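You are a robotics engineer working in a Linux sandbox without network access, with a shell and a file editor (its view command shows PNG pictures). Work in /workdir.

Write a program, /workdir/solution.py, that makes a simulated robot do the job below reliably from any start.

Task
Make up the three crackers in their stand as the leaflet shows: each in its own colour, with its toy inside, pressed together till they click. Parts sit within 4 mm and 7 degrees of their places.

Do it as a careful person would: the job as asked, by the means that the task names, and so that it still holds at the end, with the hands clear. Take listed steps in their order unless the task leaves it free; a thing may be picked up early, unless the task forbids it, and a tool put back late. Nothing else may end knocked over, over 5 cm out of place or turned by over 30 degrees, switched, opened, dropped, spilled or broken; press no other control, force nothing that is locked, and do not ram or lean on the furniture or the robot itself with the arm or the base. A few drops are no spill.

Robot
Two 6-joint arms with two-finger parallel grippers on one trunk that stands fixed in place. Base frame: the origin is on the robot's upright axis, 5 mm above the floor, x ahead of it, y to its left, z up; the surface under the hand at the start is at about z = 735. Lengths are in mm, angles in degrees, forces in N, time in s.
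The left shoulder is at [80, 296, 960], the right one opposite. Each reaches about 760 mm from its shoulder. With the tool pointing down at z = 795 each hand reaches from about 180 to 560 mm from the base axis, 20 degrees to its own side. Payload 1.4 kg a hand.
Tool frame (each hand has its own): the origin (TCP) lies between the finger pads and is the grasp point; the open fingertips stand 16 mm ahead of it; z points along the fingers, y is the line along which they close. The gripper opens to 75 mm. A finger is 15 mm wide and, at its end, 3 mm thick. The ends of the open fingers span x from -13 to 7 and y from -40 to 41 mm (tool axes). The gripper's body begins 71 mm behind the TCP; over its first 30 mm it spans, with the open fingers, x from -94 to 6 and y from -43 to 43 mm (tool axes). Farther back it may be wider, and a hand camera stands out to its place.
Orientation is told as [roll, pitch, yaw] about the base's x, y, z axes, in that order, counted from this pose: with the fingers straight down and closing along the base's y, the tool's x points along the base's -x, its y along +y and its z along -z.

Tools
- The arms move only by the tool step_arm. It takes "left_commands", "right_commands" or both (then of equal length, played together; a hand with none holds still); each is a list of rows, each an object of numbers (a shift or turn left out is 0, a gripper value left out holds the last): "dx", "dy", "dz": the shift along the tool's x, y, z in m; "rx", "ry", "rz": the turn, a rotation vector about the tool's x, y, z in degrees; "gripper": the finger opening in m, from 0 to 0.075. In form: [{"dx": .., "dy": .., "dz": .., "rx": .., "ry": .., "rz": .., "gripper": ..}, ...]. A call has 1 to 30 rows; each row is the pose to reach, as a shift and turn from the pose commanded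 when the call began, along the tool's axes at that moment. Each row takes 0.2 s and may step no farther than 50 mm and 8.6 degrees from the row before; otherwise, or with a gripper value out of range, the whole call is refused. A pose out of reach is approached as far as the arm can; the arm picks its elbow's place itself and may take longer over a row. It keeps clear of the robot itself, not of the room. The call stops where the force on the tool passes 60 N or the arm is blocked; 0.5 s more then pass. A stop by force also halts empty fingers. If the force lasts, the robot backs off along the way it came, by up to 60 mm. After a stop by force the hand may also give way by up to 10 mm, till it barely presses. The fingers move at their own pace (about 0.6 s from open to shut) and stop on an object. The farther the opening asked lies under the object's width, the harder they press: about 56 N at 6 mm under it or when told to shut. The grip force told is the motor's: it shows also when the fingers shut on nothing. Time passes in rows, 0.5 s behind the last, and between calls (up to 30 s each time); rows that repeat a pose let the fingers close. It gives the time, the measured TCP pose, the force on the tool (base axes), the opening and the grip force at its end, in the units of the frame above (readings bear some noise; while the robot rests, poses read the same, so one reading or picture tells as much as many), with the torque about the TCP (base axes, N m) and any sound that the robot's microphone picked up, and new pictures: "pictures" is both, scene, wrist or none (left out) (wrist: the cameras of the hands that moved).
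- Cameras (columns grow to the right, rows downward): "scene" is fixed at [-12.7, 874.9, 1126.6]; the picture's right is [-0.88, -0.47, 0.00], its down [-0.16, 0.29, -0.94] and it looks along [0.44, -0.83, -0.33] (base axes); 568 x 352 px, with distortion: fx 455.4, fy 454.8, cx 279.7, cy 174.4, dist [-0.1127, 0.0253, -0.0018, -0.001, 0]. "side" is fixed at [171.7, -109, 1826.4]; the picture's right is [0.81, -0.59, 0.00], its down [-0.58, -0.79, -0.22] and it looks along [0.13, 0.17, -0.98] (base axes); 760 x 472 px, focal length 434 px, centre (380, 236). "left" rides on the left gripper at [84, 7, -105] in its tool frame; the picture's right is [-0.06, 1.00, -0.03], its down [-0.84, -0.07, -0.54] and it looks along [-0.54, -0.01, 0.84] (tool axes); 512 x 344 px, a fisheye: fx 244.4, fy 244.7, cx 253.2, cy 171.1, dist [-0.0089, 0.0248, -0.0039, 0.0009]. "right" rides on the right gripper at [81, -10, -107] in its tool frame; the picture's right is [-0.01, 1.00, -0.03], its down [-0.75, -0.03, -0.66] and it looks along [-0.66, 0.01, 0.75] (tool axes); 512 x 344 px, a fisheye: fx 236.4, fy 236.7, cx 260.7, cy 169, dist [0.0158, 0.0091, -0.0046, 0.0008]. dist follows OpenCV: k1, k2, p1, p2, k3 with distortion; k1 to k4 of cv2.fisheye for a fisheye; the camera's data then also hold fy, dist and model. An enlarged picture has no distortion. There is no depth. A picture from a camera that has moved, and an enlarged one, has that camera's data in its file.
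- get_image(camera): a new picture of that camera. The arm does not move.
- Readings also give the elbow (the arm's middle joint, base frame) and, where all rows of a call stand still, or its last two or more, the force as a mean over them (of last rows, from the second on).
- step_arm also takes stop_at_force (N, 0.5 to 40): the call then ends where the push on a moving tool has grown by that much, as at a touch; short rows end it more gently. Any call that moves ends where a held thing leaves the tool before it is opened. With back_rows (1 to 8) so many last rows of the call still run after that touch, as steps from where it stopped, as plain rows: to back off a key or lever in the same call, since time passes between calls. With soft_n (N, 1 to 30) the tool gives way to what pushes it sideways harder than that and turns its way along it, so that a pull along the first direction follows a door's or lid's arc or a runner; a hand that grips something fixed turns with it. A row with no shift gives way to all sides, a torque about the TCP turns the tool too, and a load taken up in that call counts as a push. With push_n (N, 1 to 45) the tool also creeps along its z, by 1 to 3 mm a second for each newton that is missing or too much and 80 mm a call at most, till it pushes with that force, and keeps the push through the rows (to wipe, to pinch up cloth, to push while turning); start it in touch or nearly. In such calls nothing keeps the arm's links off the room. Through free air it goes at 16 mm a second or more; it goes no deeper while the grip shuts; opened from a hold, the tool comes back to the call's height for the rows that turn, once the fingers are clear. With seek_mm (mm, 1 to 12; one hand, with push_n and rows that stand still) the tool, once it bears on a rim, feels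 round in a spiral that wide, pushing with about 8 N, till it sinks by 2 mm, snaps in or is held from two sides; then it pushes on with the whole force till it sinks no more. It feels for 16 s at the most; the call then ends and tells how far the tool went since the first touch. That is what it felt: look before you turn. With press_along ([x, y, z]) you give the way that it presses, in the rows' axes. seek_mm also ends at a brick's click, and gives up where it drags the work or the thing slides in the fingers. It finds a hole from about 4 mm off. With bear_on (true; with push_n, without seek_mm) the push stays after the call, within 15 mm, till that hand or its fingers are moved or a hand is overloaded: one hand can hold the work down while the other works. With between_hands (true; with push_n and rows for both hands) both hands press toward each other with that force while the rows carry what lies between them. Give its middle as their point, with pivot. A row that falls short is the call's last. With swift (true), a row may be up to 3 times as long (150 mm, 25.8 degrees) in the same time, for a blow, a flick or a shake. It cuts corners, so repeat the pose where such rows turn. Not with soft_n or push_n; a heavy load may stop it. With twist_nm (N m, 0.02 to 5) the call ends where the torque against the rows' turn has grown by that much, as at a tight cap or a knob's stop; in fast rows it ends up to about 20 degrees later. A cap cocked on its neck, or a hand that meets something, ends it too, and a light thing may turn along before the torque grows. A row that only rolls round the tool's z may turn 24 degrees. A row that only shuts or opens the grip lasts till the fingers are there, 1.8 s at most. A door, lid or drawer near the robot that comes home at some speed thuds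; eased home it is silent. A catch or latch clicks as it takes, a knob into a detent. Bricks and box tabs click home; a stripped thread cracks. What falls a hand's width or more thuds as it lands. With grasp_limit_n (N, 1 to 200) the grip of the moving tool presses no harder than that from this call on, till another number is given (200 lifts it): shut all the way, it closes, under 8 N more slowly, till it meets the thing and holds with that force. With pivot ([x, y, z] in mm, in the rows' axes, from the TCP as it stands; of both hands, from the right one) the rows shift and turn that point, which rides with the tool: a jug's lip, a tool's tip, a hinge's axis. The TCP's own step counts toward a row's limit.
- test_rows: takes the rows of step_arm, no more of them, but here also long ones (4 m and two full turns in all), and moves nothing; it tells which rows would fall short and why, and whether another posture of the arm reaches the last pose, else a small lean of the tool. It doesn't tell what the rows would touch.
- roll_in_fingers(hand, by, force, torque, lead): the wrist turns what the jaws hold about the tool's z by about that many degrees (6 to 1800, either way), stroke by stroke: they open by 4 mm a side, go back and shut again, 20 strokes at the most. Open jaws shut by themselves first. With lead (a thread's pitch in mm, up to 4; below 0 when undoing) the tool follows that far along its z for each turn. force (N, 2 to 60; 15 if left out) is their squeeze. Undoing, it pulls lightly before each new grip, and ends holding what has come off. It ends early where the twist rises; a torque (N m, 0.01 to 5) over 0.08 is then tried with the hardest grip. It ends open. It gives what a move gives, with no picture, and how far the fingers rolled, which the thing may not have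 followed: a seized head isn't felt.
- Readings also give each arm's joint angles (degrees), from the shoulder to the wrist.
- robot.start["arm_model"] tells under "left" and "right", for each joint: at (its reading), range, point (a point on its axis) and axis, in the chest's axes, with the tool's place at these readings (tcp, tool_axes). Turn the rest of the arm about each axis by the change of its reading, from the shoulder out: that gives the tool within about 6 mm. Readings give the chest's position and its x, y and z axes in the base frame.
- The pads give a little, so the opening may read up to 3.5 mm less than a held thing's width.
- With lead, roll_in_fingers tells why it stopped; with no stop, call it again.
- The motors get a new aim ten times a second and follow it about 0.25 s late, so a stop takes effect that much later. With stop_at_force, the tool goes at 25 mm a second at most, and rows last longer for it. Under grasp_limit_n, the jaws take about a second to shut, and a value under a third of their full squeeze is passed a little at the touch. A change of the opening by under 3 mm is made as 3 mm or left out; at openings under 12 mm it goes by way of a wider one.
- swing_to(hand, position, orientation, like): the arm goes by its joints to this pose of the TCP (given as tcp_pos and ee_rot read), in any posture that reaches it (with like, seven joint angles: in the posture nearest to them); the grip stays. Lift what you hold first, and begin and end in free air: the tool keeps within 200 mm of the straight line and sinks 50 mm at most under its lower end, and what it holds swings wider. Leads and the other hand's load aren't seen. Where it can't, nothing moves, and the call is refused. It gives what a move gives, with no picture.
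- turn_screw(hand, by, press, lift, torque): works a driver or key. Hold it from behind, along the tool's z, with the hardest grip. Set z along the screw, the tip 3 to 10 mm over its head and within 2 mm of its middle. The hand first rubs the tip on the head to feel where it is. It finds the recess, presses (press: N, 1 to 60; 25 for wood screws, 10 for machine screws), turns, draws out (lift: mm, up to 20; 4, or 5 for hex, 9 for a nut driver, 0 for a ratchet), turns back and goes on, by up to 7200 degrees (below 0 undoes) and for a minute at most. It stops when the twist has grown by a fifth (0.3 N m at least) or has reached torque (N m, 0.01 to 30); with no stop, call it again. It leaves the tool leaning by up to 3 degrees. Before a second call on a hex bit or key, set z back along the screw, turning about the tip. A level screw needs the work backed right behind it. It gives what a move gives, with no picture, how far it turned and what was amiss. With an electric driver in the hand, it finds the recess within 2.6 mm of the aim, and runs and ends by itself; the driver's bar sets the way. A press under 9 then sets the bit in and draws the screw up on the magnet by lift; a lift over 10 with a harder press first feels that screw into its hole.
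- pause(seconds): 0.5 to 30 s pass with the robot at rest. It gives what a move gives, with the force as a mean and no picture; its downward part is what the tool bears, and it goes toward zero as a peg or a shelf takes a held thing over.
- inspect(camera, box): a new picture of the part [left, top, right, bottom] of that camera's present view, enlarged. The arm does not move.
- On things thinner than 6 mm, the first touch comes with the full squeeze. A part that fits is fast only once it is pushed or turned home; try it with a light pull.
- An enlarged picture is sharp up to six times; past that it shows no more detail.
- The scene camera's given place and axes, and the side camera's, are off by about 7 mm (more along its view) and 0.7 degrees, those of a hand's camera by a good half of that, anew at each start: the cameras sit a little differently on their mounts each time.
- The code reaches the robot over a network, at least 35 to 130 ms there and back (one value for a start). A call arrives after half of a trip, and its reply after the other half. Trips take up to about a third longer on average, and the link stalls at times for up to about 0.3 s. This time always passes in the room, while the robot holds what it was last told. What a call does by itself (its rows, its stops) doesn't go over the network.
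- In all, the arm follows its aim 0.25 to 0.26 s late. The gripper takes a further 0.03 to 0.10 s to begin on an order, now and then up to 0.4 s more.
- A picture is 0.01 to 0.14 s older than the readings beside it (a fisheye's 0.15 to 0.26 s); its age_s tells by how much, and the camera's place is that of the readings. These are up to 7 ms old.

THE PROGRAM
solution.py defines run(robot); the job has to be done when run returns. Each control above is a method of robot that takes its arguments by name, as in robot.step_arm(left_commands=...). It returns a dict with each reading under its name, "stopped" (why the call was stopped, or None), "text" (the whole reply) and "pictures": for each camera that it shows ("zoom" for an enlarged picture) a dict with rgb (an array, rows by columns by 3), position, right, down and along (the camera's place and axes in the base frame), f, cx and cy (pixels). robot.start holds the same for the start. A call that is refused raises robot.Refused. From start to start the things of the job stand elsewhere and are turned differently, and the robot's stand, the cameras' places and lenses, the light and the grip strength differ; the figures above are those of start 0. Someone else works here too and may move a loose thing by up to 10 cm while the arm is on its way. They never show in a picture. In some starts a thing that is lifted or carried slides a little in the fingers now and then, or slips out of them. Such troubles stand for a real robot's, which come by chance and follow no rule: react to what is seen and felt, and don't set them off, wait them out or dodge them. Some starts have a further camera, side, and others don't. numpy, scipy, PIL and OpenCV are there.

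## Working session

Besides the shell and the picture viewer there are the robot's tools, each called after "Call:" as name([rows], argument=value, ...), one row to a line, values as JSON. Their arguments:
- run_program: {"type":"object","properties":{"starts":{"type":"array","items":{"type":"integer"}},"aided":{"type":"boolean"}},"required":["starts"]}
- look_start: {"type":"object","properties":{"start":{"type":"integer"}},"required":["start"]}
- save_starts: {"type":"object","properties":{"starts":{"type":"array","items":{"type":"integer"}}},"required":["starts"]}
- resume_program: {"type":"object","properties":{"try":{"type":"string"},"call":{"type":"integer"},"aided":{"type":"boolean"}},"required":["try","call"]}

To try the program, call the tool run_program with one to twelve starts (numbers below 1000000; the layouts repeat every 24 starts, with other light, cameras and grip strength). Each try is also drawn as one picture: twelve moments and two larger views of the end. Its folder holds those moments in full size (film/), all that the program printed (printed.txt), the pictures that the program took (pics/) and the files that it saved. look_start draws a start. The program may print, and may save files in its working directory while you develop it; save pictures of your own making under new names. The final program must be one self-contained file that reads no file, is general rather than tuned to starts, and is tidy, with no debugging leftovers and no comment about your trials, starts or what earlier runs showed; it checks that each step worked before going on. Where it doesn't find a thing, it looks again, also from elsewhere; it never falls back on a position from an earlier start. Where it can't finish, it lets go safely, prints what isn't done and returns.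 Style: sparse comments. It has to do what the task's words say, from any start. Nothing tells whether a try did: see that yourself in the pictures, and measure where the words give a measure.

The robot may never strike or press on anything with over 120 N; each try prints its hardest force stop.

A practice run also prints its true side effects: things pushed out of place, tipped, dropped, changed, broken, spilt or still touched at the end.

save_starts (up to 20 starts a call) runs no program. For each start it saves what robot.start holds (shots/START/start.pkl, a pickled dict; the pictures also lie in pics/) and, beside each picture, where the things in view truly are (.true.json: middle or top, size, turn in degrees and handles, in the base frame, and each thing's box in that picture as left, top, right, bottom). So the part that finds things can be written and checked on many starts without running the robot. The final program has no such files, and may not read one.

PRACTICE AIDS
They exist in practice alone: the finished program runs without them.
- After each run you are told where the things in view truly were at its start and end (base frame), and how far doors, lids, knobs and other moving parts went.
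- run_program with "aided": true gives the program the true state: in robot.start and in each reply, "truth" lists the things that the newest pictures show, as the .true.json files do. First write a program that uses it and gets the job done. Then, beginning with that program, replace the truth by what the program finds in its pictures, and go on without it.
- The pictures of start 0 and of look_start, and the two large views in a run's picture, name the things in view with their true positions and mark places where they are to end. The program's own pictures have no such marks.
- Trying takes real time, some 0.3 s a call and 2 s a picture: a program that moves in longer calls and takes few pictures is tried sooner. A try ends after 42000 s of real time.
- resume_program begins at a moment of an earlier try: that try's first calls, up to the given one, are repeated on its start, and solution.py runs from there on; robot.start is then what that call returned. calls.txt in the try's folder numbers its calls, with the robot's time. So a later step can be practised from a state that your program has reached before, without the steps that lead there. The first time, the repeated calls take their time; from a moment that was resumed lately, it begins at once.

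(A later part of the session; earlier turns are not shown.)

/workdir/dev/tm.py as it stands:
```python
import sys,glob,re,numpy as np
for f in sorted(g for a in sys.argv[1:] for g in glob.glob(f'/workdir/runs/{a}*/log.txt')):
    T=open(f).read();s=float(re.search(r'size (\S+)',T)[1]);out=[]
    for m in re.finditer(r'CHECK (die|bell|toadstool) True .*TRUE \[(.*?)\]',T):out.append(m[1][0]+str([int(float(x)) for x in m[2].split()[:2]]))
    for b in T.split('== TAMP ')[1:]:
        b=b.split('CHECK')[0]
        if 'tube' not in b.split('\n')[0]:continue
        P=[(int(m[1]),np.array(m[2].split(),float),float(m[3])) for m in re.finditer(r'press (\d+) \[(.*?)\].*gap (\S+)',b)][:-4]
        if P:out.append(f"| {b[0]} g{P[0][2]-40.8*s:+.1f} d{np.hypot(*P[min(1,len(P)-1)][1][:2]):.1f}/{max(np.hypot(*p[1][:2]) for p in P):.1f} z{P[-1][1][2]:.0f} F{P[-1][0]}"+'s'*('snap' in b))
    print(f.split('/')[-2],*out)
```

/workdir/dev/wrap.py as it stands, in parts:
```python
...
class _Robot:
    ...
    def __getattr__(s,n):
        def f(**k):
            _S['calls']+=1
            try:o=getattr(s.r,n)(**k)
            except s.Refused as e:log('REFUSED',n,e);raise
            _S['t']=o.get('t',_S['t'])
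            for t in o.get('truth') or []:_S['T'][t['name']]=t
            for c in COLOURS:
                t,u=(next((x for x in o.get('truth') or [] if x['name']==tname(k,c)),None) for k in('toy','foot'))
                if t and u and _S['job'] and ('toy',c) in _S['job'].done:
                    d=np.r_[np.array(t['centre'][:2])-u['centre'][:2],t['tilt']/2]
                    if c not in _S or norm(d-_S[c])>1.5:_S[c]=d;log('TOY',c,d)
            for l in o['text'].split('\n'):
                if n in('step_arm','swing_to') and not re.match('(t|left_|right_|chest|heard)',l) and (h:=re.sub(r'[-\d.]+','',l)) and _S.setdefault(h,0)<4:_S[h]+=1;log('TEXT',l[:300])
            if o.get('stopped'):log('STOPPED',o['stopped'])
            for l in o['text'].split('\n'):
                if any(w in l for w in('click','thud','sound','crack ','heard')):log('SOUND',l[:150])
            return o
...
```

Call:
run_program(starts=[57,61,62,63,64,65,66,67,68,69,70,53], aided=true)

```text
start 57: the program ran to its end; ended at 1853 s after 1271 calls; force stops 0; side effects: none; picture: runs/020_start57/film.png
truly, at the start (base frame, mm): cracker stand middle [441.0, 65.0, 761.0], turned -81.0 degrees; red cracker foot middle [368.0, 231.0, 785.0], turned 129.0 degrees; wooden die middle [399.0, -110.0, 761.0], turned 174.0 degrees; green cracker foot middle [296.0, 273.0, 785.0], turned -113.0 degrees; little brass bell middle [442.0, -154.0, 765.0], turned 125.0 degrees; blue cracker foot middle [319.0, 76.0, 785.0], turned 162.0 degrees; toy toadstool middle [612.0, -315.0, 756.0], turned 2.0 degrees; red cracker tube middle [437.0, 349.0, 773.0], turned 26.0 degrees; red cracker crown middle [354.0, -184.0, 774.0], turned -61.0 degrees; green cracker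 tube middle [463.0, 233.0, 773.0], turned -82.0 degrees; green cracker crown middle [568.0, -167.0, 774.0], turned -1.0 degrees; blue cracker tube middle [322.0, 154.0, 773.0], turned -54.0 degrees; blue cracker crown middle [549.0, -309.0, 769.0], turned -134.0 degrees; cracker board middle [417.0, 59.0, 746.0], turned -79.0 degrees
truly, at the end (base frame, mm): cracker stand middle [442.0, 64.0, 761.0], turned -81.0 degrees; red cracker foot middle [433.0, 158.0, 794.0], turned 100.0 degrees; wooden die middle [433.0, 157.0, 840.0], turned -80.0 degrees; green cracker foot middle [447.0, 65.0, 794.0], turned 138.0 degrees; little brass bell middle [449.0, 65.0, 844.0], turned 85.0 degrees; blue cracker foot middle [464.0, -28.0, 794.0], turned -160.0 degrees; toy toadstool middle [464.0, -29.0, 844.0], turned 161.0 degrees; red cracker tube middle [433.0, 158.0, 864.0], turned 30.0 degrees; red cracker crown middle [433.0, 158.0, 935.0], turned -140.0 degrees; green cracker tube middle [447.0, 65.0, 864.0], turned 105.0 degrees; green cracker crown middle [447.0, 65.0, 935.0], turned -180.0 degrees; blue cracker tube middle [464.0, -28.0, 864.0], turned 82.0 degrees; blue cracker crown middle [464.0, -28.0, 935.0], turned -162.0 degrees
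Looking again: the fingers missed the die.
Looking again: neither hand can take the die.
All three crackers are made up.

start 61: the program ran to its end; ended at 1588 s after 1086 calls; force stops 0; side effects: none; picture: runs/020_start61/film.png
truly, at the start (base frame, mm): cracker stand middle [375.0, 11.0, 759.0], turned 13.0 degrees; red cracker foot middle [447.0, 141.0, 783.0], turned -71.0 degrees; wooden die middle [379.0, -230.0, 760.0], turned 163.0 degrees; green cracker foot middle [316.0, 206.0, 783.0], turned 50.0 degrees; little brass bell middle [420.0, -157.0, 763.0], turned 172.0 degrees; blue cracker foot middle [384.0, 230.0, 783.0], turned -128.0 degrees; toy toadstool middle [315.0, -173.0, 763.0], turned 41.0 degrees; red cracker tube middle [509.0, 238.0, 772.0], turned -150.0 degrees; red cracker crown middle [244.0, -351.0, 769.0], turned -61.0 degrees; green cracker tube middle [484.0, 371.0, 768.0], turned 136.0 degrees; green cracker crown middle [260.0, -217.0, 772.0], turned -1.0 degrees; blue cracker tube middle [382.0, 379.0, 768.0], turned -42.0 degrees; blue cracker crown middle [466.0, -201.0, 772.0], turned -165.0 degrees; cracker board middle [381.0, -7.0, 744.0], turned -97.0 degrees; cracker leaflet middle [679.0, 2.0, 872.0], turned -95.0 degrees
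truly, at the end (base frame, mm): cracker stand middle [375.0, 11.0, 759.0], turned 13.0 degrees; red cracker foot middle [283.0, -3.0, 792.0], turned -108.0 degrees; wooden die middle [283.0, -2.0, 838.0], turned 13.0 degrees; green cracker foot middle [373.0, 17.0, 792.0], turned -28.0 degrees; little brass bell middle [373.0, 17.0, 842.0], turned -116.0 degrees; blue cracker foot middle [464.0, 39.0, 792.0], turned -93.0 degrees; toy toadstool middle [464.0, 39.0, 841.0], turned 14.0 degrees; red cracker tube middle [283.0, -3.0, 861.0], turned -6.0 degrees; red cracker crown middle [283.0, -3.0, 931.0], turned -94.0 degrees; green cracker tube middle [373.0, 17.0, 861.0], turned 17.0 degrees; green cracker crown middle [373.0, 17.0, 931.0], turned -72.0 degrees; blue cracker tube middle [464.0, 39.0, 861.0], turned 0.0 degrees; blue cracker crown middle [464.0, 39.0, 931.0], turned -128.0 degrees; brass candle cup middle [451.0, -536.0, 765.0], turned -97.0 degrees; brass candle cup middle [439.0, -602.0, 764.0], turned -112.0 degrees; brass candle cup middle [520.0, -610.0, 764.0], turned -62.0 degrees
Looking again: the left arm was stopped: stopped in row 7 (left hand): the held thing left the tool; the commanded pose is now the measured one.
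Looking again: the left arm was stopped: stopped in row 7 (left hand): the held thing left the tool; the commanded pose is now the measured one.
All three crackers are made up.

start 62: the program ran to its end; ended at 1519 s after 1058 calls; force stops 0; side effects: none; picture: runs/020_start62/film.png
truly, at the start (base frame, mm): cracker stand middle [484.0, -140.0, 757.0], turned -111.0 degrees; red cracker foot middle [352.0, -29.0, 779.0], turned -149.0 degrees; wooden die middle [388.0, -316.0, 758.0], turned -47.0 degrees; green cracker foot middle [612.0, 156.0, 779.0], turned 64.0 degrees; little brass bell middle [452.0, -309.0, 761.0], turned -111.0 degrees; blue cracker foot middle [518.0, 266.0, 779.0], turned 95.0 degrees; toy toadstool middle [496.0, -320.0, 761.0], turned -14.0 degrees; red cracker tube middle [581.0, 231.0, 769.0], turned -132.0 degrees; red cracker crown middle [314.0, -430.0, 766.0], turned -145.0 degrees; green cracker tube middle [614.0, -85.0, 769.0], turned 116.0 degrees; green cracker crown middle [432.0, -353.0, 769.0], turned 68.0 degrees; blue cracker tube middle [436.0, 157.0, 769.0], turned -117.0 degrees; blue cracker crown middle [470.0, -493.0, 761.0], turned -131.0 degrees; cracker board middle [473.0, -75.0, 744.0], turned -100.0 degrees
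truly, at the end (base frame, mm): cracker stand middle [484.0, -139.0, 757.0], turned -111.0 degrees; red cracker foot middle [520.0, -64.0, 787.0], turned -170.0 degrees; wooden die middle [519.0, -64.0, 828.0], turned -111.0 degrees; green cracker foot middle [490.0, -141.0, 787.0], turned 32.0 degrees; little brass bell middle [492.0, -140.0, 831.0], turned -132.0 degrees; blue cracker foot middle [459.0, -219.0, 787.0], turned 84.0 degrees; toy toadstool middle [459.0, -219.0, 831.0], turned 170.0 degrees; red cracker tube middle [520.0, -64.0, 849.0], turned -12.0 degrees; red cracker crown middle [520.0, -64.0, 911.0], turned -142.0 degrees; green cracker tube middle [490.0, -141.0, 849.0], turned 78.0 degrees; green cracker crown middle [490.0, -141.0, 911.0], turned 160.0 degrees; blue cracker tube middle [459.0, -219.0, 849.0], turned 160.0 degrees; blue cracker crown middle [459.0, -219.0, 911.0], turned 87.0 degrees; brass candle cup middle [459.0, -661.0, 766.0], turned -88.0 degrees; brass candle cup middle [510.0, -598.0, 766.0], turned -145.0 degrees
Looking again: a toy is nowhere to be seen.
All three crackers are made up.

start 63: the program ran to its end; ended at 1432 s after 992 calls; force stops 0; side effects: none; picture: runs/020_start63/film.png
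truly, at the start (base frame, mm): cracker stand middle [432.0, 0.0, 760.0], turned -83.0 degrees; red cracker foot middle [466.0, 279.0, 782.0], turned -29.0 degrees; wooden die middle [326.0, -240.0, 760.0], turned 94.0 degrees; green cracker foot middle [516.0, 30.0, 782.0], turned -20.0 degrees; little brass bell middle [470.0, -270.0, 763.0], turned -9.0 degrees; blue cracker foot middle [332.0, 6.0, 782.0], turned 63.0 degrees; toy toadstool middle [344.0, -199.0, 763.0], turned -109.0 degrees; red cracker tube middle [225.0, 271.0, 771.0], turned 68.0 degrees; red cracker crown middle [536.0, -336.0, 771.0], turned 109.0 degrees; green cracker tube middle [416.0, 348.0, 771.0], turned -160.0 degrees; green cracker crown middle [421.0, -309.0, 771.0], turned -130.0 degrees; blue cracker tube middle [338.0, 156.0, 771.0], turned 146.0 degrees; blue cracker crown middle [459.0, -382.0, 768.0], turned -59.0 degrees; cracker board middle [388.0, -21.0, 746.0], turned -81.0 degrees; cracker leaflet middle [680.0, 47.0, 874.0], turned -82.0 degrees; brass candle cup middle [643.0, -438.0, 766.0], turned -64.0 degrees
truly, at the end (base frame, mm): cracker stand middle [433.0, 0.0, 760.0], turned -83.0 degrees; red cracker foot middle [429.0, 84.0, 789.0], turned -52.0 degrees; wooden die middle [430.0, 83.0, 831.0], turned -84.0 degrees; green cracker foot middle [440.0, 1.0, 789.0], turned -32.0 degrees; little brass bell middle [440.0, 2.0, 834.0], turned 19.0 degrees; blue cracker foot middle [450.0, -83.0, 789.0], turned 50.0 degrees; toy toadstool middle [450.0, -82.0, 834.0], turned 28.0 degrees; red cracker tube middle [429.0, 84.0, 852.0], turned 97.0 degrees; red cracker crown middle [429.0, 84.0, 915.0], turned 180.0 degrees; green cracker tube middle [440.0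, 1.0, 852.0], turned 17.0 degrees; green cracker crown middle [440.0, 1.0, 915.0], turned 146.0 degrees; blue cracker tube middle [450.0, -83.0, 852.0], turned 76.0 degrees; blue cracker crown middle [450.0, -83.0, 915.0], turned 168.0 degrees
All three crackers are made up.

start 64: the program ran to its end; ended at 1431 s after 1029 calls; force stops 0; side effects: none; picture: runs/020_start64/film.png
truly, at the start (base frame, mm): cracker stand middle [337.0, -4.0, 767.0], turned 128.0 degrees; red cracker foot middle [363.0, 221.0, 790.0], turned -129.0 degrees; wooden die middle [279.0, -198.0, 767.0], turned 164.0 degrees; green cracker foot middle [270.0, 163.0, 790.0], turned 123.0 degrees; little brass bell middle [467.0, -165.0, 771.0], turned -78.0 degrees; blue cracker foot middle [427.0, 248.0, 790.0], turned -50.0 degrees; toy toadstool middle [310.0, -224.0, 770.0], turned 112.0 degrees; red cracker tube middle [444.0, 375.0, 779.0], turned 178.0 degrees; red cracker crown middle [258.0, -280.0, 779.0], turned 164.0 degrees; green cracker tube middle [284.0, 321.0, 779.0], turned -119.0 degrees; green cracker crown middle [384.0, -166.0, 779.0], turned 118.0 degrees; blue cracker tube middle [346.0, 371.0, 779.0], turned 70.0 degrees; blue cracker crown middle [435.0, -291.0, 779.0], turned 146.0 degrees; cracker board middle [347.0, 39.0, 752.0], turned -92.0 degrees; cracker leaflet middle [696.0, 75.0, 880.0], turned -97.0 degrees; brass candle cup middle [457.0, -457.0, 771.0], turned -93.0 degrees
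truly, at the end (base frame, mm): cracker stand middle [337.0, -4.0, 767.0], turned 128.0 degrees; red cracker foot middle [387.0, -77.0, 797.0], turned 129.0 degrees; wooden die middle [387.0, -77.0, 841.0], turned 128.0 degrees; green cracker foot middle [332.0, -7.0, 797.0], turned 159.0 degrees; little brass bell middle [332.0, -7.0, 844.0], turned -41.0 degrees; blue cracker foot middle [279.0, 60.0, 797.0], turned -91.0 degrees; toy toadstool middle [278.0, 59.0, 844.0], turned 160.0 degrees; red cracker tube middle [387.0, -77.0, 863.0], turned 66.0 degrees; red cracker crown middle [387.0, -77.0, 928.0], turned 169.0 degrees; green cracker tube middle [332.0, -7.0, 863.0], turned 62.0 degrees; green cracker crown middle [332.0, -7.0, 928.0], turned -139.0 degrees; blue cracker tube middle [279.0, 60.0, 863.0], turned -1.0 degrees; blue cracker crown middle [279.0, 60.0, 928.0], turned -96.0 degrees; brass candle cup middle [454.0, -544.0, 771.0], turned -90.0 degrees; brass candle cup middle [457.0, -457.0, 771.0], turned -93.0 degrees; brass candle cup middle [517.0, -472.0, 771.0], turned -83.0 degrees
Looking again: the green tube is not where it was.
Looking again: the left arm was stopped: it fell short.
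All three crackers are made up.

start 65: the program ran to its end; ended at 1783 s after 1238 calls; force stops 0; side effects: none; picture: runs/020_start65/film.png
truly, at the start (base frame, mm): cracker stand middle [473.0, 70.0, 751.0], turned -96.0 degrees; red cracker foot middle [559.0, 49.0, 773.0], turned -144.0 degrees; wooden die middle [361.0, -120.0, 752.0], turned 169.0 degrees; green cracker foot middle [300.0, 285.0, 768.0], turned 169.0 degrees; little brass bell middle [450.0, -308.0, 746.0], turned -26.0 degrees; blue cracker foot middle [470.0, 454.0, 768.0], turned 85.0 degrees; toy toadstool middle [456.0, -79.0, 754.0], turned 66.0 degrees; red cracker tube middle [553.0, 303.0, 762.0], turned -21.0 degrees; red cracker crown middle [401.0, -213.0, 763.0], turned 159.0 degrees; green cracker tube middle [642.0, 558.0, 754.0], turned -118.0 degrees; green cracker crown middle [305.0, -365.0, 754.0], turned 38.0 degrees; blue cracker tube middle [371.0, 181.0, 762.0], turned -157.0 degrees; blue cracker crown middle [543.0, -262.0, 763.0], turned 24.0 degrees; brass candle cup middle [516.0, -437.0, 757.0], turned -93.0 degrees; cracker board middle [447.0, 76.0, 738.0], turned -92.0 degrees; brass candle cup middle [536.0, -520.0, 757.0], turned -109.0 degrees
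truly, at the end (base frame, mm): cracker stand middle [473.0, 70.0, 751.0], turned -96.0 degrees; red cracker foot middle [488.0, 152.0, 780.0], turned -130.0 degrees; wooden die middle [489.0, 152.0, 821.0], turned -97.0 degrees; green cracker foot middle [479.0, 70.0, 780.0], turned -128.0 degrees; little brass bell middle [479.0, 70.0, 824.0], turned -22.0 degrees; blue cracker foot middle [469.0, -12.0, 780.0], turned 20.0 degrees; toy toadstool middle [469.0, -12.0, 823.0], turned 71.0 degrees; red cracker tube middle [488.0, 152.0, 841.0], turned 33.0 degrees; red cracker crown middle [488.0, 152.0, 903.0], turned -166.0 degrees; green cracker tube middle [479.0, 70.0, 841.0], turned 134.0 degrees; green cracker crown middle [479.0, 70.0, 903.0], turned -91.0 degrees; blue cracker tube middle [469.0, -12.0, 841.0], turned 73.0 degrees; blue cracker crown middle [469.0, -12.0, 903.0], turned -136.0 degrees; brass candle cup middle [516.0, -437.0, 757.0], turned -93.0 degrees
Looking again: the left arm was stopped: stopped in row 7 (left hand): the held thing left the tool; the commanded pose is now the measured one.
Looking again: the right arm was stopped: stopped in row 30 (right hand): the held thing left the tool; the commanded pose is now the measured one.
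All three crackers are made up.

start 66: the program ran to its end; ended at 300 s after 166 calls; force stops 0; side effects: none; picture: runs/020_start66/film.png
truly, at the start (base frame, mm): cracker stand middle [565.0, -52.0, 752.0], turned -92.0 degrees; red cracker foot middle [515.0, 146.0, 776.0], turned -46.0 degrees; wooden die middle [491.0, -291.0, 752.0], turned 133.0 degrees; green cracker foot middle [649.0, -16.0, 776.0], turned 150.0 degrees; little brass bell middle [549.0, -300.0, 756.0], turned -150.0 degrees; blue cracker foot middle [427.0, -129.0, 776.0], turned -118.0 degrees; toy toadstool middle [491.0, -431.0, 747.0], turned 27.0 degrees; red cracker tube middle [374.0, 171.0, 764.0], turned -43.0 degrees; red cracker crown middle [416.0, -334.0, 765.0], turned -150.0 degrees; green cracker tube middle [564.0, 215.0, 764.0], turned -109.0 degrees; green cracker crown middle [560.0, -213.0, 765.0], turned 88.0 degrees; blue cracker tube middle [423.0, -57.0, 764.0], turned 42.0 degrees; blue cracker crown middle [603.0, -447.0, 756.0], turned -30.0 degrees; cracker board middle [518.0, -52.0, 737.0], turned -89.0 degrees
truly, at the end (base frame, mm): cracker stand middle [565.0, -52.0, 752.0], turned -92.0 degrees; red cracker foot middle [515.0, 146.0, 776.0], turned -46.0 degrees; wooden die middle [491.0, -291.0, 752.0], turned 133.0 degrees; green cracker foot middle [649.0, -16.0, 776.0], turned 150.0 degrees; little brass bell middle [549.0, -300.0, 756.0], turned -150.0 degrees; blue cracker foot middle [427.0, -129.0, 776.0], turned -118.0 degrees; toy toadstool middle [491.0, -431.0, 747.0], turned 27.0 degrees; red cracker tube middle [374.0, 171.0, 764.0], turned -43.0 degrees; red cracker crown middle [416.0, -334.0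, 765.0], turned -150.0 degrees; green cracker tube middle [564.0, 215.0, 764.0], turned -109.0 degrees; green cracker crown middle [560.0, -213.0, 765.0], turned 88.0 degrees; blue cracker tube middle [423.0, -57.0, 764.0], turned 42.0 degrees; blue cracker crown middle [603.0, -447.0, 756.0], turned -30.0 degrees
Giving up: the stand is nowhere to be seen.
Not in place: red foot, green foot, blue foot, die, bell, toadstool, red tube, green tube, blue tube, red crown, green crown, blue crown.

start 67: the program ran to its end; ended at 1577 s after 1056 calls; force stops 0; side effects: none; picture: runs/020_start67/film.png
truly, at the start (base frame, mm): cracker stand middle [437.0, -70.0, 769.0], turned -103.0 degrees; red cracker foot middle [407.0, 177.0, 793.0], turned 159.0 degrees; wooden die middle [298.0, -266.0, 769.0], turned -56.0 degrees; green cracker foot middle [467.0, 98.0, 793.0], turned -77.0 degrees; little brass bell middle [432.0, -263.0, 773.0], turned 176.0 degrees; blue cracker foot middle [283.0, 56.0, 793.0], turned 89.0 degrees; toy toadstool middle [294.0, -393.0, 772.0], turned 141.0 degrees; red cracker tube middle [536.0, 253.0, 781.0], turned 72.0 degrees; red cracker crown middle [377.0, -235.0, 782.0], turned -72.0 degrees; green cracker tube middle [289.0, 312.0, 781.0], turned -23.0 degrees; green cracker crown middle [219.0, -259.0, 782.0], turned 5.0 degrees; blue cracker tube middle [264.0, -52.0, 781.0], turned -67.0 degrees; blue cracker crown middle [323.0, -328.0, 782.0], turned -178.0 degrees; cracker board middle [363.0, -31.0, 754.0], turned -101.0 degrees; cracker leaflet middle [675.0, -131.0, 882.0], turned -96.0 degrees; brass candle cup middle [392.0, -580.0, 774.0], turned -100.0 degrees
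truly, at the end (base frame, mm): cracker stand middle [437.0, -70.0, 769.0], turned -103.0 degrees; red cracker foot middle [465.0, 18.0, 801.0], turned 166.0 degrees; wooden die middle [465.0, 17.0, 846.0], turned -103.0 degrees; green cracker foot middle [444.0, -72.0, 801.0], turned -89.0 degrees; little brass bell middle [445.0, -73.0, 850.0], turned -145.0 degrees; blue cracker foot middle [422.0, -160.0, 801.0], turned 56.0 degrees; toy toadstool middle [421.0, -160.0, 849.0], turned 118.0 degrees; red cracker tube middle [465.0, 17.0, 869.0], turned 74.0 degrees; red cracker crown middle [465.0, 17.0, 937.0], turned 159.0 degrees; green cracker tube middle [444.0, -72.0, 869.0], turned 16.0 degrees; green cracker crown middle [444.0, -72.0, 937.0], turned -162.0 degrees; blue cracker tube middle [422.0, -160.0, 869.0], turned 57.0 degrees; blue cracker crown middle [422.0, -160.0, 937.0], turned 156.0 degrees; brass candle cup middle [392.0, -580.0, 774.0], turned -100.0 degrees; brass candle cup middle [378.0, -662.0, 774.0], turned -100.0 degrees; brass candle cup middle [460.0, -592.0, 774.0], turned -100.0 degrees
All three crackers are made up.

start 68: the program ran to its end; ended at 1686 s after 1272 calls; force stops 0; side effects: none; picture: runs/020_start68/film.png
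truly, at the start (base frame, mm): cracker stand middle [484.0, -53.0, 753.0], turned -104.0 degrees; red cracker foot middle [592.0, 285.0, 774.0], turned -99.0 degrees; wooden die middle [527.0, -268.0, 754.0], turned 75.0 degrees; green cracker foot middle [350.0, -31.0, 774.0], turned 108.0 degrees; little brass bell middle [311.0, -272.0, 757.0], turned -35.0 degrees; blue cracker foot middle [411.0, 285.0, 774.0], turned 7.0 degrees; toy toadstool middle [419.0, -311.0, 756.0], turned 8.0 degrees; red cracker tube middle [383.0, 36.0, 764.0], turned 89.0 degrees; red cracker crown middle [338.0, 157.0, 765.0], turned -172.0 degrees; green cracker tube middle [349.0, -409.0, 764.0], turned 178.0 degrees; green cracker crown middle [472.0, -447.0, 756.0], turned -107.0 degrees; blue cracker tube middle [335.0, 267.0, 764.0], turned 28.0 degrees; blue cracker crown middle [428.0, -225.0, 765.0], turned 178.0 degrees; brass candle cup middle [554.0, -607.0, 760.0], turned -136.0 degrees; cracker board middle [443.0, -63.0, 740.0], turned -93.0 degrees; brass candle cup middle [646.0, -530.0, 760.0], turned -128.0 degrees
truly, at the end (base frame, mm): cracker stand middle [485.0, -53.0, 753.0], turned -104.0 degrees; red cracker foot middle [510.0, 25.0, 782.0], turned -123.0 degrees; wooden die middle [510.0, 24.0, 822.0], turned -102.0 degrees; green cracker foot middle [491.0, -54.0, 782.0], turned 103.0 degrees; little brass bell middle [492.0, -54.0, 825.0], turned -129.0 degrees; blue cracker foot middle [472.0, -133.0, 782.0], turned -96.0 degrees; toy toadstool middle [472.0, -133.0, 825.0], turned -96.0 degrees; red cracker tube middle [510.0, 25.0, 843.0], turned 38.0 degrees; red cracker crown middle [510.0, 25.0, 904.0], turned 157.0 degrees; green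 cracker tube middle [491.0, -54.0, 843.0], turned 145.0 degrees; green cracker crown middle [491.0, -54.0, 904.0], turned 148.0 degrees; blue cracker tube middle [472.0, -133.0, 843.0], turned 84.0 degrees; blue cracker crown middle [472.0, -133.0, 904.0], turned -89.0 degrees
Looking again: the right arm was stopped: stopped in row 7 (right hand): the held thing left the tool; the commanded pose is now the measured one.
All three crackers are made up.

start 69: the program ran to its end; ended at 1986 s after 1326 calls; force stops 0; side effects: none; picture: runs/020_start69/film.png
truly, at the start (base frame, mm): cracker stand middle [326.0, -97.0, 763.0], turned 90.0 degrees; red cracker foot middle [481.0, -18.0, 785.0], turned 10.0 degrees; wooden die middle [302.0, -251.0, 764.0], turned -39.0 degrees; green cracker foot middle [449.0, 184.0, 785.0], turned -169.0 degrees; little brass bell middle [226.0, -224.0, 767.0], turned -32.0 degrees; blue cracker foot middle [446.0, -101.0, 785.0], turned -170.0 degrees; toy toadstool middle [281.0, -314.0, 766.0], turned -128.0 degrees; red cracker tube middle [254.0, 277.0, 775.0], turned 136.0 degrees; red cracker crown middle [230.0, -390.0, 775.0], turned 74.0 degrees; green cracker tube middle [325.0, 176.0, 775.0], turned 138.0 degrees; green cracker crown middle [362.0, -354.0, 775.0], turned -93.0 degrees; blue cracker tube middle [473.0, 258.0, 775.0], turned 98.0 degrees; blue cracker crown middle [411.0, -505.0, 766.0], turned -77.0 degrees; cracker board middle [334.0, -87.0, 749.0], turned -95.0 degrees; brass candle cup middle [393.0, -570.0, 769.0], turned -62.0 degrees; cracker leaflet middle [640.0, -188.0, 878.0], turned -94.0 degrees
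truly, at the end (base frame, mm): cracker stand middle [326.0, -97.0, 763.0], turned 90.0 degrees; red cracker foot middle [320.0, -182.0, 793.0], turned 70.0 degrees; wooden die middle [320.0, -182.0, 835.0], turned 90.0 degrees; green cracker foot middle [320.0, -98.0, 793.0], turned 149.0 degrees; little brass bell middle [319.0, -98.0, 838.0], turned -44.0 degrees; blue cracker foot middle [321.0, -13.0, 793.0], turned -140.0 degrees; toy toadstool middle [321.0, -13.0, 838.0], turned -28.0 degrees; red cracker tube middle [320.0, -182.0, 856.0], turned 31.0 degrees; red cracker crown middle [320.0, -182.0, 919.0], turned -120.0 degrees; green cracker tube middle [320.0, -98.0, 856.0], turned -5.0 degrees; green cracker crown middle [320.0, -98.0, 919.0], turned -150.0 degrees; blue cracker tube middle [321.0, -13.0, 856.0], turned -1.0 degrees; blue cracker crown middle [321.0, -13.0, 919.0], turned 85.0 degrees; brass candle cup middle [393.0, -570.0, 769.0], turned -62.0 degrees; brass candle cup middle [385.0, -680.0, 769.0], turned -73.0 degrees; brass candle cup middle [507.0, -585.0, 769.0], turned -88.0 degrees
Looking again: the green tube does not show in the fingers.
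Looking again: the green crown does not show over its place.
Looking again: a crown is nowhere to be seen.
Looking again: a crown is nowhere to be seen.
All three crackers are made up.

start 70: the program ran to its end; ended at 1799 s after 1213 calls; force stops 0; side effects: none; picture: runs/020_start70/film.png
truly, at the start (base frame, mm): cracker stand middle [409.0, -26.0, 751.0], turned -77.0 degrees; red cracker foot middle [271.0, 7.0, 774.0], turned 94.0 degrees; wooden die middle [401.0, -198.0, 752.0], turned -36.0 degrees; green cracker foot middle [508.0, -96.0, 774.0], turned -26.0 degrees; little brass bell middle [449.0, -220.0, 755.0], turned -79.0 degrees; blue cracker foot middle [370.0, 319.0, 774.0], turned -92.0 degrees; toy toadstool middle [360.0, -274.0, 755.0], turned -167.0 degrees; red cracker tube middle [326.0, 209.0, 763.0], turned -28.0 degrees; red cracker crown middle [287.0, -315.0, 764.0], turned -102.0 degrees; green cracker tube middle [492.0, 142.0, 763.0], turned -127.0 degrees; green cracker crown middle [380.0, -341.0, 764.0], turned -63.0 degrees; blue cracker tube middle [229.0, 324.0, 763.0], turned -163.0 degrees; blue cracker crown middle [452.0, -403.0, 764.0], turned -138.0 degrees; cracker board middle [371.0, -41.0, 737.0], turned -89.0 degrees; brass candle cup middle [521.0, -554.0, 757.0], turned -89.0 degrees; cracker leaflet middle [664.0, 58.0, 866.0], turned -89.0 degrees
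truly, at the end (base frame, mm): cracker stand middle [419.0, -35.0, 751.0], turned -78.0 degrees; red cracker foot middle [407.0, 51.0, 782.0], turned 116.0 degrees; wooden die middle [409.0, 52.0, 825.0], turned -78.0 degrees; green cracker foot middle [425.0, -34.0, 782.0], turned -14.0 degrees; little brass bell middle [426.0, -33.0, 829.0], turned 133.0 degrees; blue cracker foot middle [443.0, -119.0, 782.0], turned -79.0 degrees; toy toadstool middle [444.0, -119.0, 828.0], turned 26.0 degrees; red cracker tube middle [407.0, 51.0, 847.0], turned 112.0 degrees; red cracker crown middle [407.0, 51.0, 913.0], turned -129.0 degrees; green cracker tube middle [425.0, -34.0, 847.0], turned 112.0 degrees; green cracker crown middle [425.0, -34.0, 913.0], turned 142.0 degrees; blue cracker tube middle [443.0, -119.0, 847.0], turned 39.0 degrees; blue cracker crown middle [443.0, -119.0, 913.0], turned -98.0 degrees; brass candle cup middle [521.0, -554.0, 757.0], turned -89.0 degrees
Looking again: the red tube does not go in.
All three crackers are made up.

start 53: the program ran to its end; ended at 1234 s after 745 calls; force stops 0; side effects: none; picture: runs/020_start53/film.png
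truly, at the start (base frame, mm): cracker stand middle [509.0, -69.0, 766.0], turned -87.0 degrees; red cracker foot middle [350.0, -106.0, 788.0], turned 9.0 degrees; wooden die middle [545.0, -312.0, 766.0], turned -154.0 degrees; green cracker foot middle [668.0, 275.0, 780.0], turned -81.0 degrees; little brass bell middle [325.0, -252.0, 770.0], turned 175.0 degrees; blue cracker foot middle [350.0, -412.0, 788.0], turned 89.0 degrees; toy toadstool middle [394.0, -279.0, 769.0], turned -125.0 degrees; red cracker tube middle [332.0, 30.0, 775.0], turned -102.0 degrees; red cracker crown middle [604.0, -12.0, 778.0], turned -38.0 degrees; green cracker tube middle [483.0, 96.0, 778.0], turned -111.0 degrees; green cracker crown middle [480.0, -289.0, 778.0], turned -170.0 degrees; blue cracker tube middle [493.0, 250.0, 778.0], turned 127.0 degrees; blue cracker crown middle [503.0, -425.0, 778.0], turned -24.0 degrees; cracker board middle [469.0, -90.0, 752.0], turned -98.0 degrees
truly, at the end (base frame, mm): cracker stand middle [509.0, -69.0, 766.0], turned -87.0 degrees; red cracker foot middle [510.0, 17.0, 796.0], turned 32.0 degrees; wooden die middle [545.0, -312.0, 766.0], turned -154.0 degrees; green cracker foot middle [515.0, -69.0, 796.0], turned -108.0 degrees; little brass bell middle [325.0, -252.0, 770.0], turned 175.0 degrees; blue cracker foot middle [559.0, -156.0, 788.0], turned 67.0 degrees; toy toadstool middle [394.0, -279.0, 769.0], turned -125.0 degrees; red cracker tube middle [332.0, 30.0, 775.0], turned -102.0 degrees; red cracker crown middle [427.0, -375.0, 778.0], turned -50.0 degrees; green cracker tube middle [483.0, 96.0, 778.0], turned -111.0 degrees; green cracker crown middle [480.0, -289.0, 778.0], turned -170.0 degrees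; blue cracker tube middle [488.0, 195.0, 778.0], turned 104.0 degrees; blue cracker crown middle [503.0, -425.0, 778.0], turned -24.0 degrees; brass candle cup middle [530.0, -579.0, 773.0], turned -112.0 degrees
Looking again: the right arm was stopped: stopped in row 1 (right hand): the held thing left the tool; the commanded pose is now the measured one.
Looking again: a foot is nowhere to be seen.
Looking again: the blue foot is not where it was.
Looking again: a foot is nowhere to be seen.
Looking again: a foot is nowhere to be seen.
Looking again: a foot is nowhere to be seen.
Giving up: a foot is nowhere to be seen.
Not in place: blue foot, die, bell, toadstool, red tube, green tube, blue tube, red crown, green crown, blue crown.
```

```bash
cd /workdir/dev; sed -i "s/not re.match('(t|left_|right_|chest|heard)',l)/not re.match('(t|left_|right_|chest|heard|left joints|right joints)',l)/" wrap.py; python sm.py 020 | sed 's/ < step < work//g; s/send < follow < //g; s/All three crackers are made up./OK/'; python tm.py 020 2>&1 | tail -12; grep "TEXT.*hand out" ../runs/020*/log.txt | cut -c1-260
```

```text
020_start53  | rCr* e | bFo <R@121> !!@122 the right  1 (right hand): the held thing left the tool. line < settle < lower < insert < place<R@132> | rFo e | gFo ee !!@298 a foot is nowhere to be seen. step < work | bFo (#89 gras 0.34) !!@357 the blue foot is not where it was. grasp !!@452 a foot is nowhere to be seen. step < work !!@551 a foot is nowhere to be seen. step < work !!@652 a foot is nowhere to be seen. step < work !!@745 Giving up: a foot is nowhere to be seen. step < work < run !!@745 Not in place: blue foot, die, bell, toadstool, red tube, green tube, blue tube, red crown, green crown, blue crown.  END real 1427 cpu 209 t1234
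020_start57  | rFo e | bFo e | gFo ee | bell e(#115 loca 0.00) | die <R@250><R@262><R@264> !!@267 the fingers missed the die. grasp | toad* e | toad (#135 loca 0.48)(#153 loca 0.00)ee(#174 loca 0.00)e [5.6, 0.1, 0.2] | toad e | rCr* e | rCr* e | rCr* e | rCr* e !!@557 neither hand can take the die. next_plan | die e | rTu ee Ts15 | bTu <TOYb@796 2,-2,2>eee Ts18 | gTu <R@901><R@903><R@905><R@907><R@909><R@916>ee(#418 loca 0.36) Ts15 | rCr e Ts12 | gCr e Ts9 | bCr e T<R@1237>s12 !!@1271 OK  END real 2445 cpu 321 t1853
020_start61  | rFo e | gFo e | bFo <R@184> !!@185 the left  7 (left hand): the held thing left the tool. line < lift<R@212> | bFo e | bell e | toad e | die e | gTu <R@479> !!@480 the left  7 (left hand): the held thing left the tool. line < lift | bTu e Ts18 | gTu e Ts18 | rTu e Ts15 | bCr e Ts12 | gCr e<R@967> Ts18 | rCr <R@1019>e Ts12 !!@1086 OK  END real 2140 cpu 250 t1588
020_start62  | gTu* moved | gTu* e | rFo e | gFo e | bFo e | bell e | die e !!@397 a toy is nowhere to be seen. step < work | toad e(#205 loca 0.36) | gTu e Ts18 | bTu e Ts18 | rTu ee Ts21<TOYr@804 -2,-1,0> | rCr e Ts18 | gCr e Ts15 | bCr e Ts15 !!@1058 OK  END real 2029 cpu 216 t1519
020_start63  | rFo e | bFo e | gFo e | bell e | toad e | die* e | die (#161 loca 0.38)ee(#191 loca 0.00)ee(#217 loca 0.00)e [1.8, 0.0, 0.2] | gTu e Ts12 | bTu e Ts15 | rTu e Ts12 | bCr e Ts42 | gCr e(#438 loca 0.38) Ts36 | rCr e Ts36 !!@992 OK  END real 2022 cpu 212 t1432
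020_start64  | bFo e | gFo <R@142>e | rFo e | bell e | toad e | die e | rTu e Ts12 | bTu e Ts12 | gTu (#267 gras 0.11) !!@556 the green tube is not where it was. grasp | gTu e Ts15 | rCr e Ts21 | bCr e Ts15 | gCr e Ts15<R@970> !!@971 the left arm was stopped: it fell short. travel < park < work !!@1029 OK  END real 1928 cpu 223 t1431
020_start65  | bFo <R@88> !!@89 the left  7 (left hand): the held thing left the tool. travel < place<R@116><R@136> | bFo eee | gFo e | rFo e | bell ee | toad e | die e | bTu e Ts21 | rTu ee Ts21 | gTu e Ts21 | rCr e Ts15 | bCr <R@938>e T<R@1002>s18 | gCr <thud@1056><R@1056> !!@1057 the right  30 (right hand): the held thing left the tool. travel < place | gCr* e | gCr ee T<R@1203>s27 !!@1238 OK  END real 2269 cpu 239 t1783
020_start66  !!@164 Giving up: the stand is nowhere to be seen. first_survey < work < run !!@166 Not in place: red foot, green foot, blue foot, die, bell, toadstool, red tube, green tube, blue tube, red crown, green crown, blue END real 731 cpu 196 t300
020_start67  | bFo e | rFo e | gFo e | bell e | toad e | die* e | die eeeee | gTu e<TOYg@474 2,-1,2>ee<TOYg@516 2,-2,2>ee Ts18 | rTu* e | rTu e Ts18 | bTu* e | bTu e Ts18 | bCr e Ts9 | gCr e Ts12 | rCr e Ts6 !!@1056 OK  END real 2357 cpu 364 t1577
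020_start68 <R@48> | gFo e | rFo e | bFo e | toad e | bell eee | die* e | die eeee | gTu e Ts18 | bTu ee Ts18 | rTu eee Ts21 | rCr e Ts33 | bCr <R@977> !!@978 the right  7 (right hand): the held thing left the tool. line < lift<R@996> | gCr e Ts39 | bCr ee Ts36 !!@1272 OK  END real 2268 cpu 227 t1686
020_start69  | bFo e | gFo e | rFo e | toad e | die e | bell ee | rTu e Ts15 | gTu (#267 loca 0.00)e(#285 loca 0.00)e(#301 feel 0.00) !!@529 the green tube does not show in the fingers. feel < measure < sight < insert < place Ts18 | bTu ee Ts15 | rCr e Ts9 | gCr* e | gCr (#410 loca 0.00)(#428 loca 0.00)e(#444 loca 0.00)(#460 loca 0.41)(#478 loca 0.00) !!@899 the green crown does not show over its place. measure < sight < insert < placee<R@961> | bCr* e | bCr e(#514 loca 0.49) Ts15 !!@1070 a crown is nowhere to be seen. step < work !!@1130 a crown is nowhere to be seen. step < work | gCr <TOYg@1265 1,2,3>e(#550 loca 0.38)e Ts15(#575 loca 0.46) !!@1326 OK  END real 2467 cpu 328 t1986
020_start70 <R@45> | rFo e | gFo e | bFo e | bell eee | toad e | die ee | rTu e<TOYr@425 2,-1,3>eeeeee !!@530 the red tube does not go in. insert < placee | rTu e Ts15 | gTu e Ts12 | bTu* e | bTu <TOYb@827 2,-1,0>eeeee Ts15 | bCr e Ts12 | gCr e Ts15 | rCr* e | rCr e Ts9 !!@1213 OK  END real 2615 cpu 425 t1799
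020_start53
020_start57 b[1, 0] t[0, 0] d[-1, 0] | r g-1.7 d0.4/0.9 z-2 F21s | b g-1.7 d0.7/1.9 z5 F24s | g g-1.7 d0.2/1.1 z-3 F24s
020_start61 b[-1, 0] t[0, 0] d[0, 1] | b g+0.5 d0.3/1.3 z-4 F24s | g g-1.1 d0.4/1.2 z-2 F24s | r g-1.1 d0.6/0.8 z-4 F24s
020_start62 b[1, 0] d[-1, -1] t[1, 0] | g g+0.1 d0.7/1.1 z-3 F24s | b g+0.3 d0.3/0.8 z-2 F24s | r g-1.4 d1.1/2.5 z-3 F27s
020_start63 b[1, 0] t[1, 1] d[1, -1] | g g-1.8 d0.4/0.7 z-2 F18s | b g-0.1 d0.4/0.5 z-2 F21s | r g-0.2 d0.5/1.3 z-2 F21s
020_start64 b[0, 0] t[0, 0] d[1, -1] | r g-1.7 d0.1/1.4 z-1 F18s | b g-2.0 d0.3/0.4 z-1 F18s | g g-0.2 d0.3/0.6 z-2 F21s
020_start65 b[0, 1] t[-1, 0] d[0, 0] | b g-2.2 d0.1/0.9 z-3 F27s | r g-2.2 d0.7/1.4 z-6 F27s | g g-2.2 d0.1/1.0 z-5 F27s
Traceback (most recent call last):
  File "/workdir/dev/tm.py", line 3, in <module>
    T=open(f).read();s=float(re.search(r'size (\S+)',T)[1]);out=[]
                             ~~~~~~~~~~~~~~~~~~~~~~~~~~^^^
TypeError: 'NoneType' object is not subscriptable
../runs/020_start53/log.txt:[132 249s] TEXT left hand out of reach, approached as far as the arm can: row 12 (row 12: joint 4 at its end (1 is at the shoulder); short by 8.0 mm and 3.0 degrees)
../runs/020_start61/log.txt:[1019 1504s] TEXT left hand out of reach, approached as far as the arm can: row 18 (row 18: the arm would meet the robot's body; short by 4.0 mm and 0.0 degrees)
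../runs/020_start64/log.txt:[142 253s] TEXT right hand out of reach, approached as far as the arm can: row 19 (row 19: the arm would meet the robot's body; short by 21.0 mm and 2.0 degrees)
../runs/020_start64/log.txt:[970 1348s] TEXT left hand out of reach, approached as far as the arm can: row 3 (row 3: the arm would meet the robot's body; short by 14.0 mm and 3.0 degrees)
```

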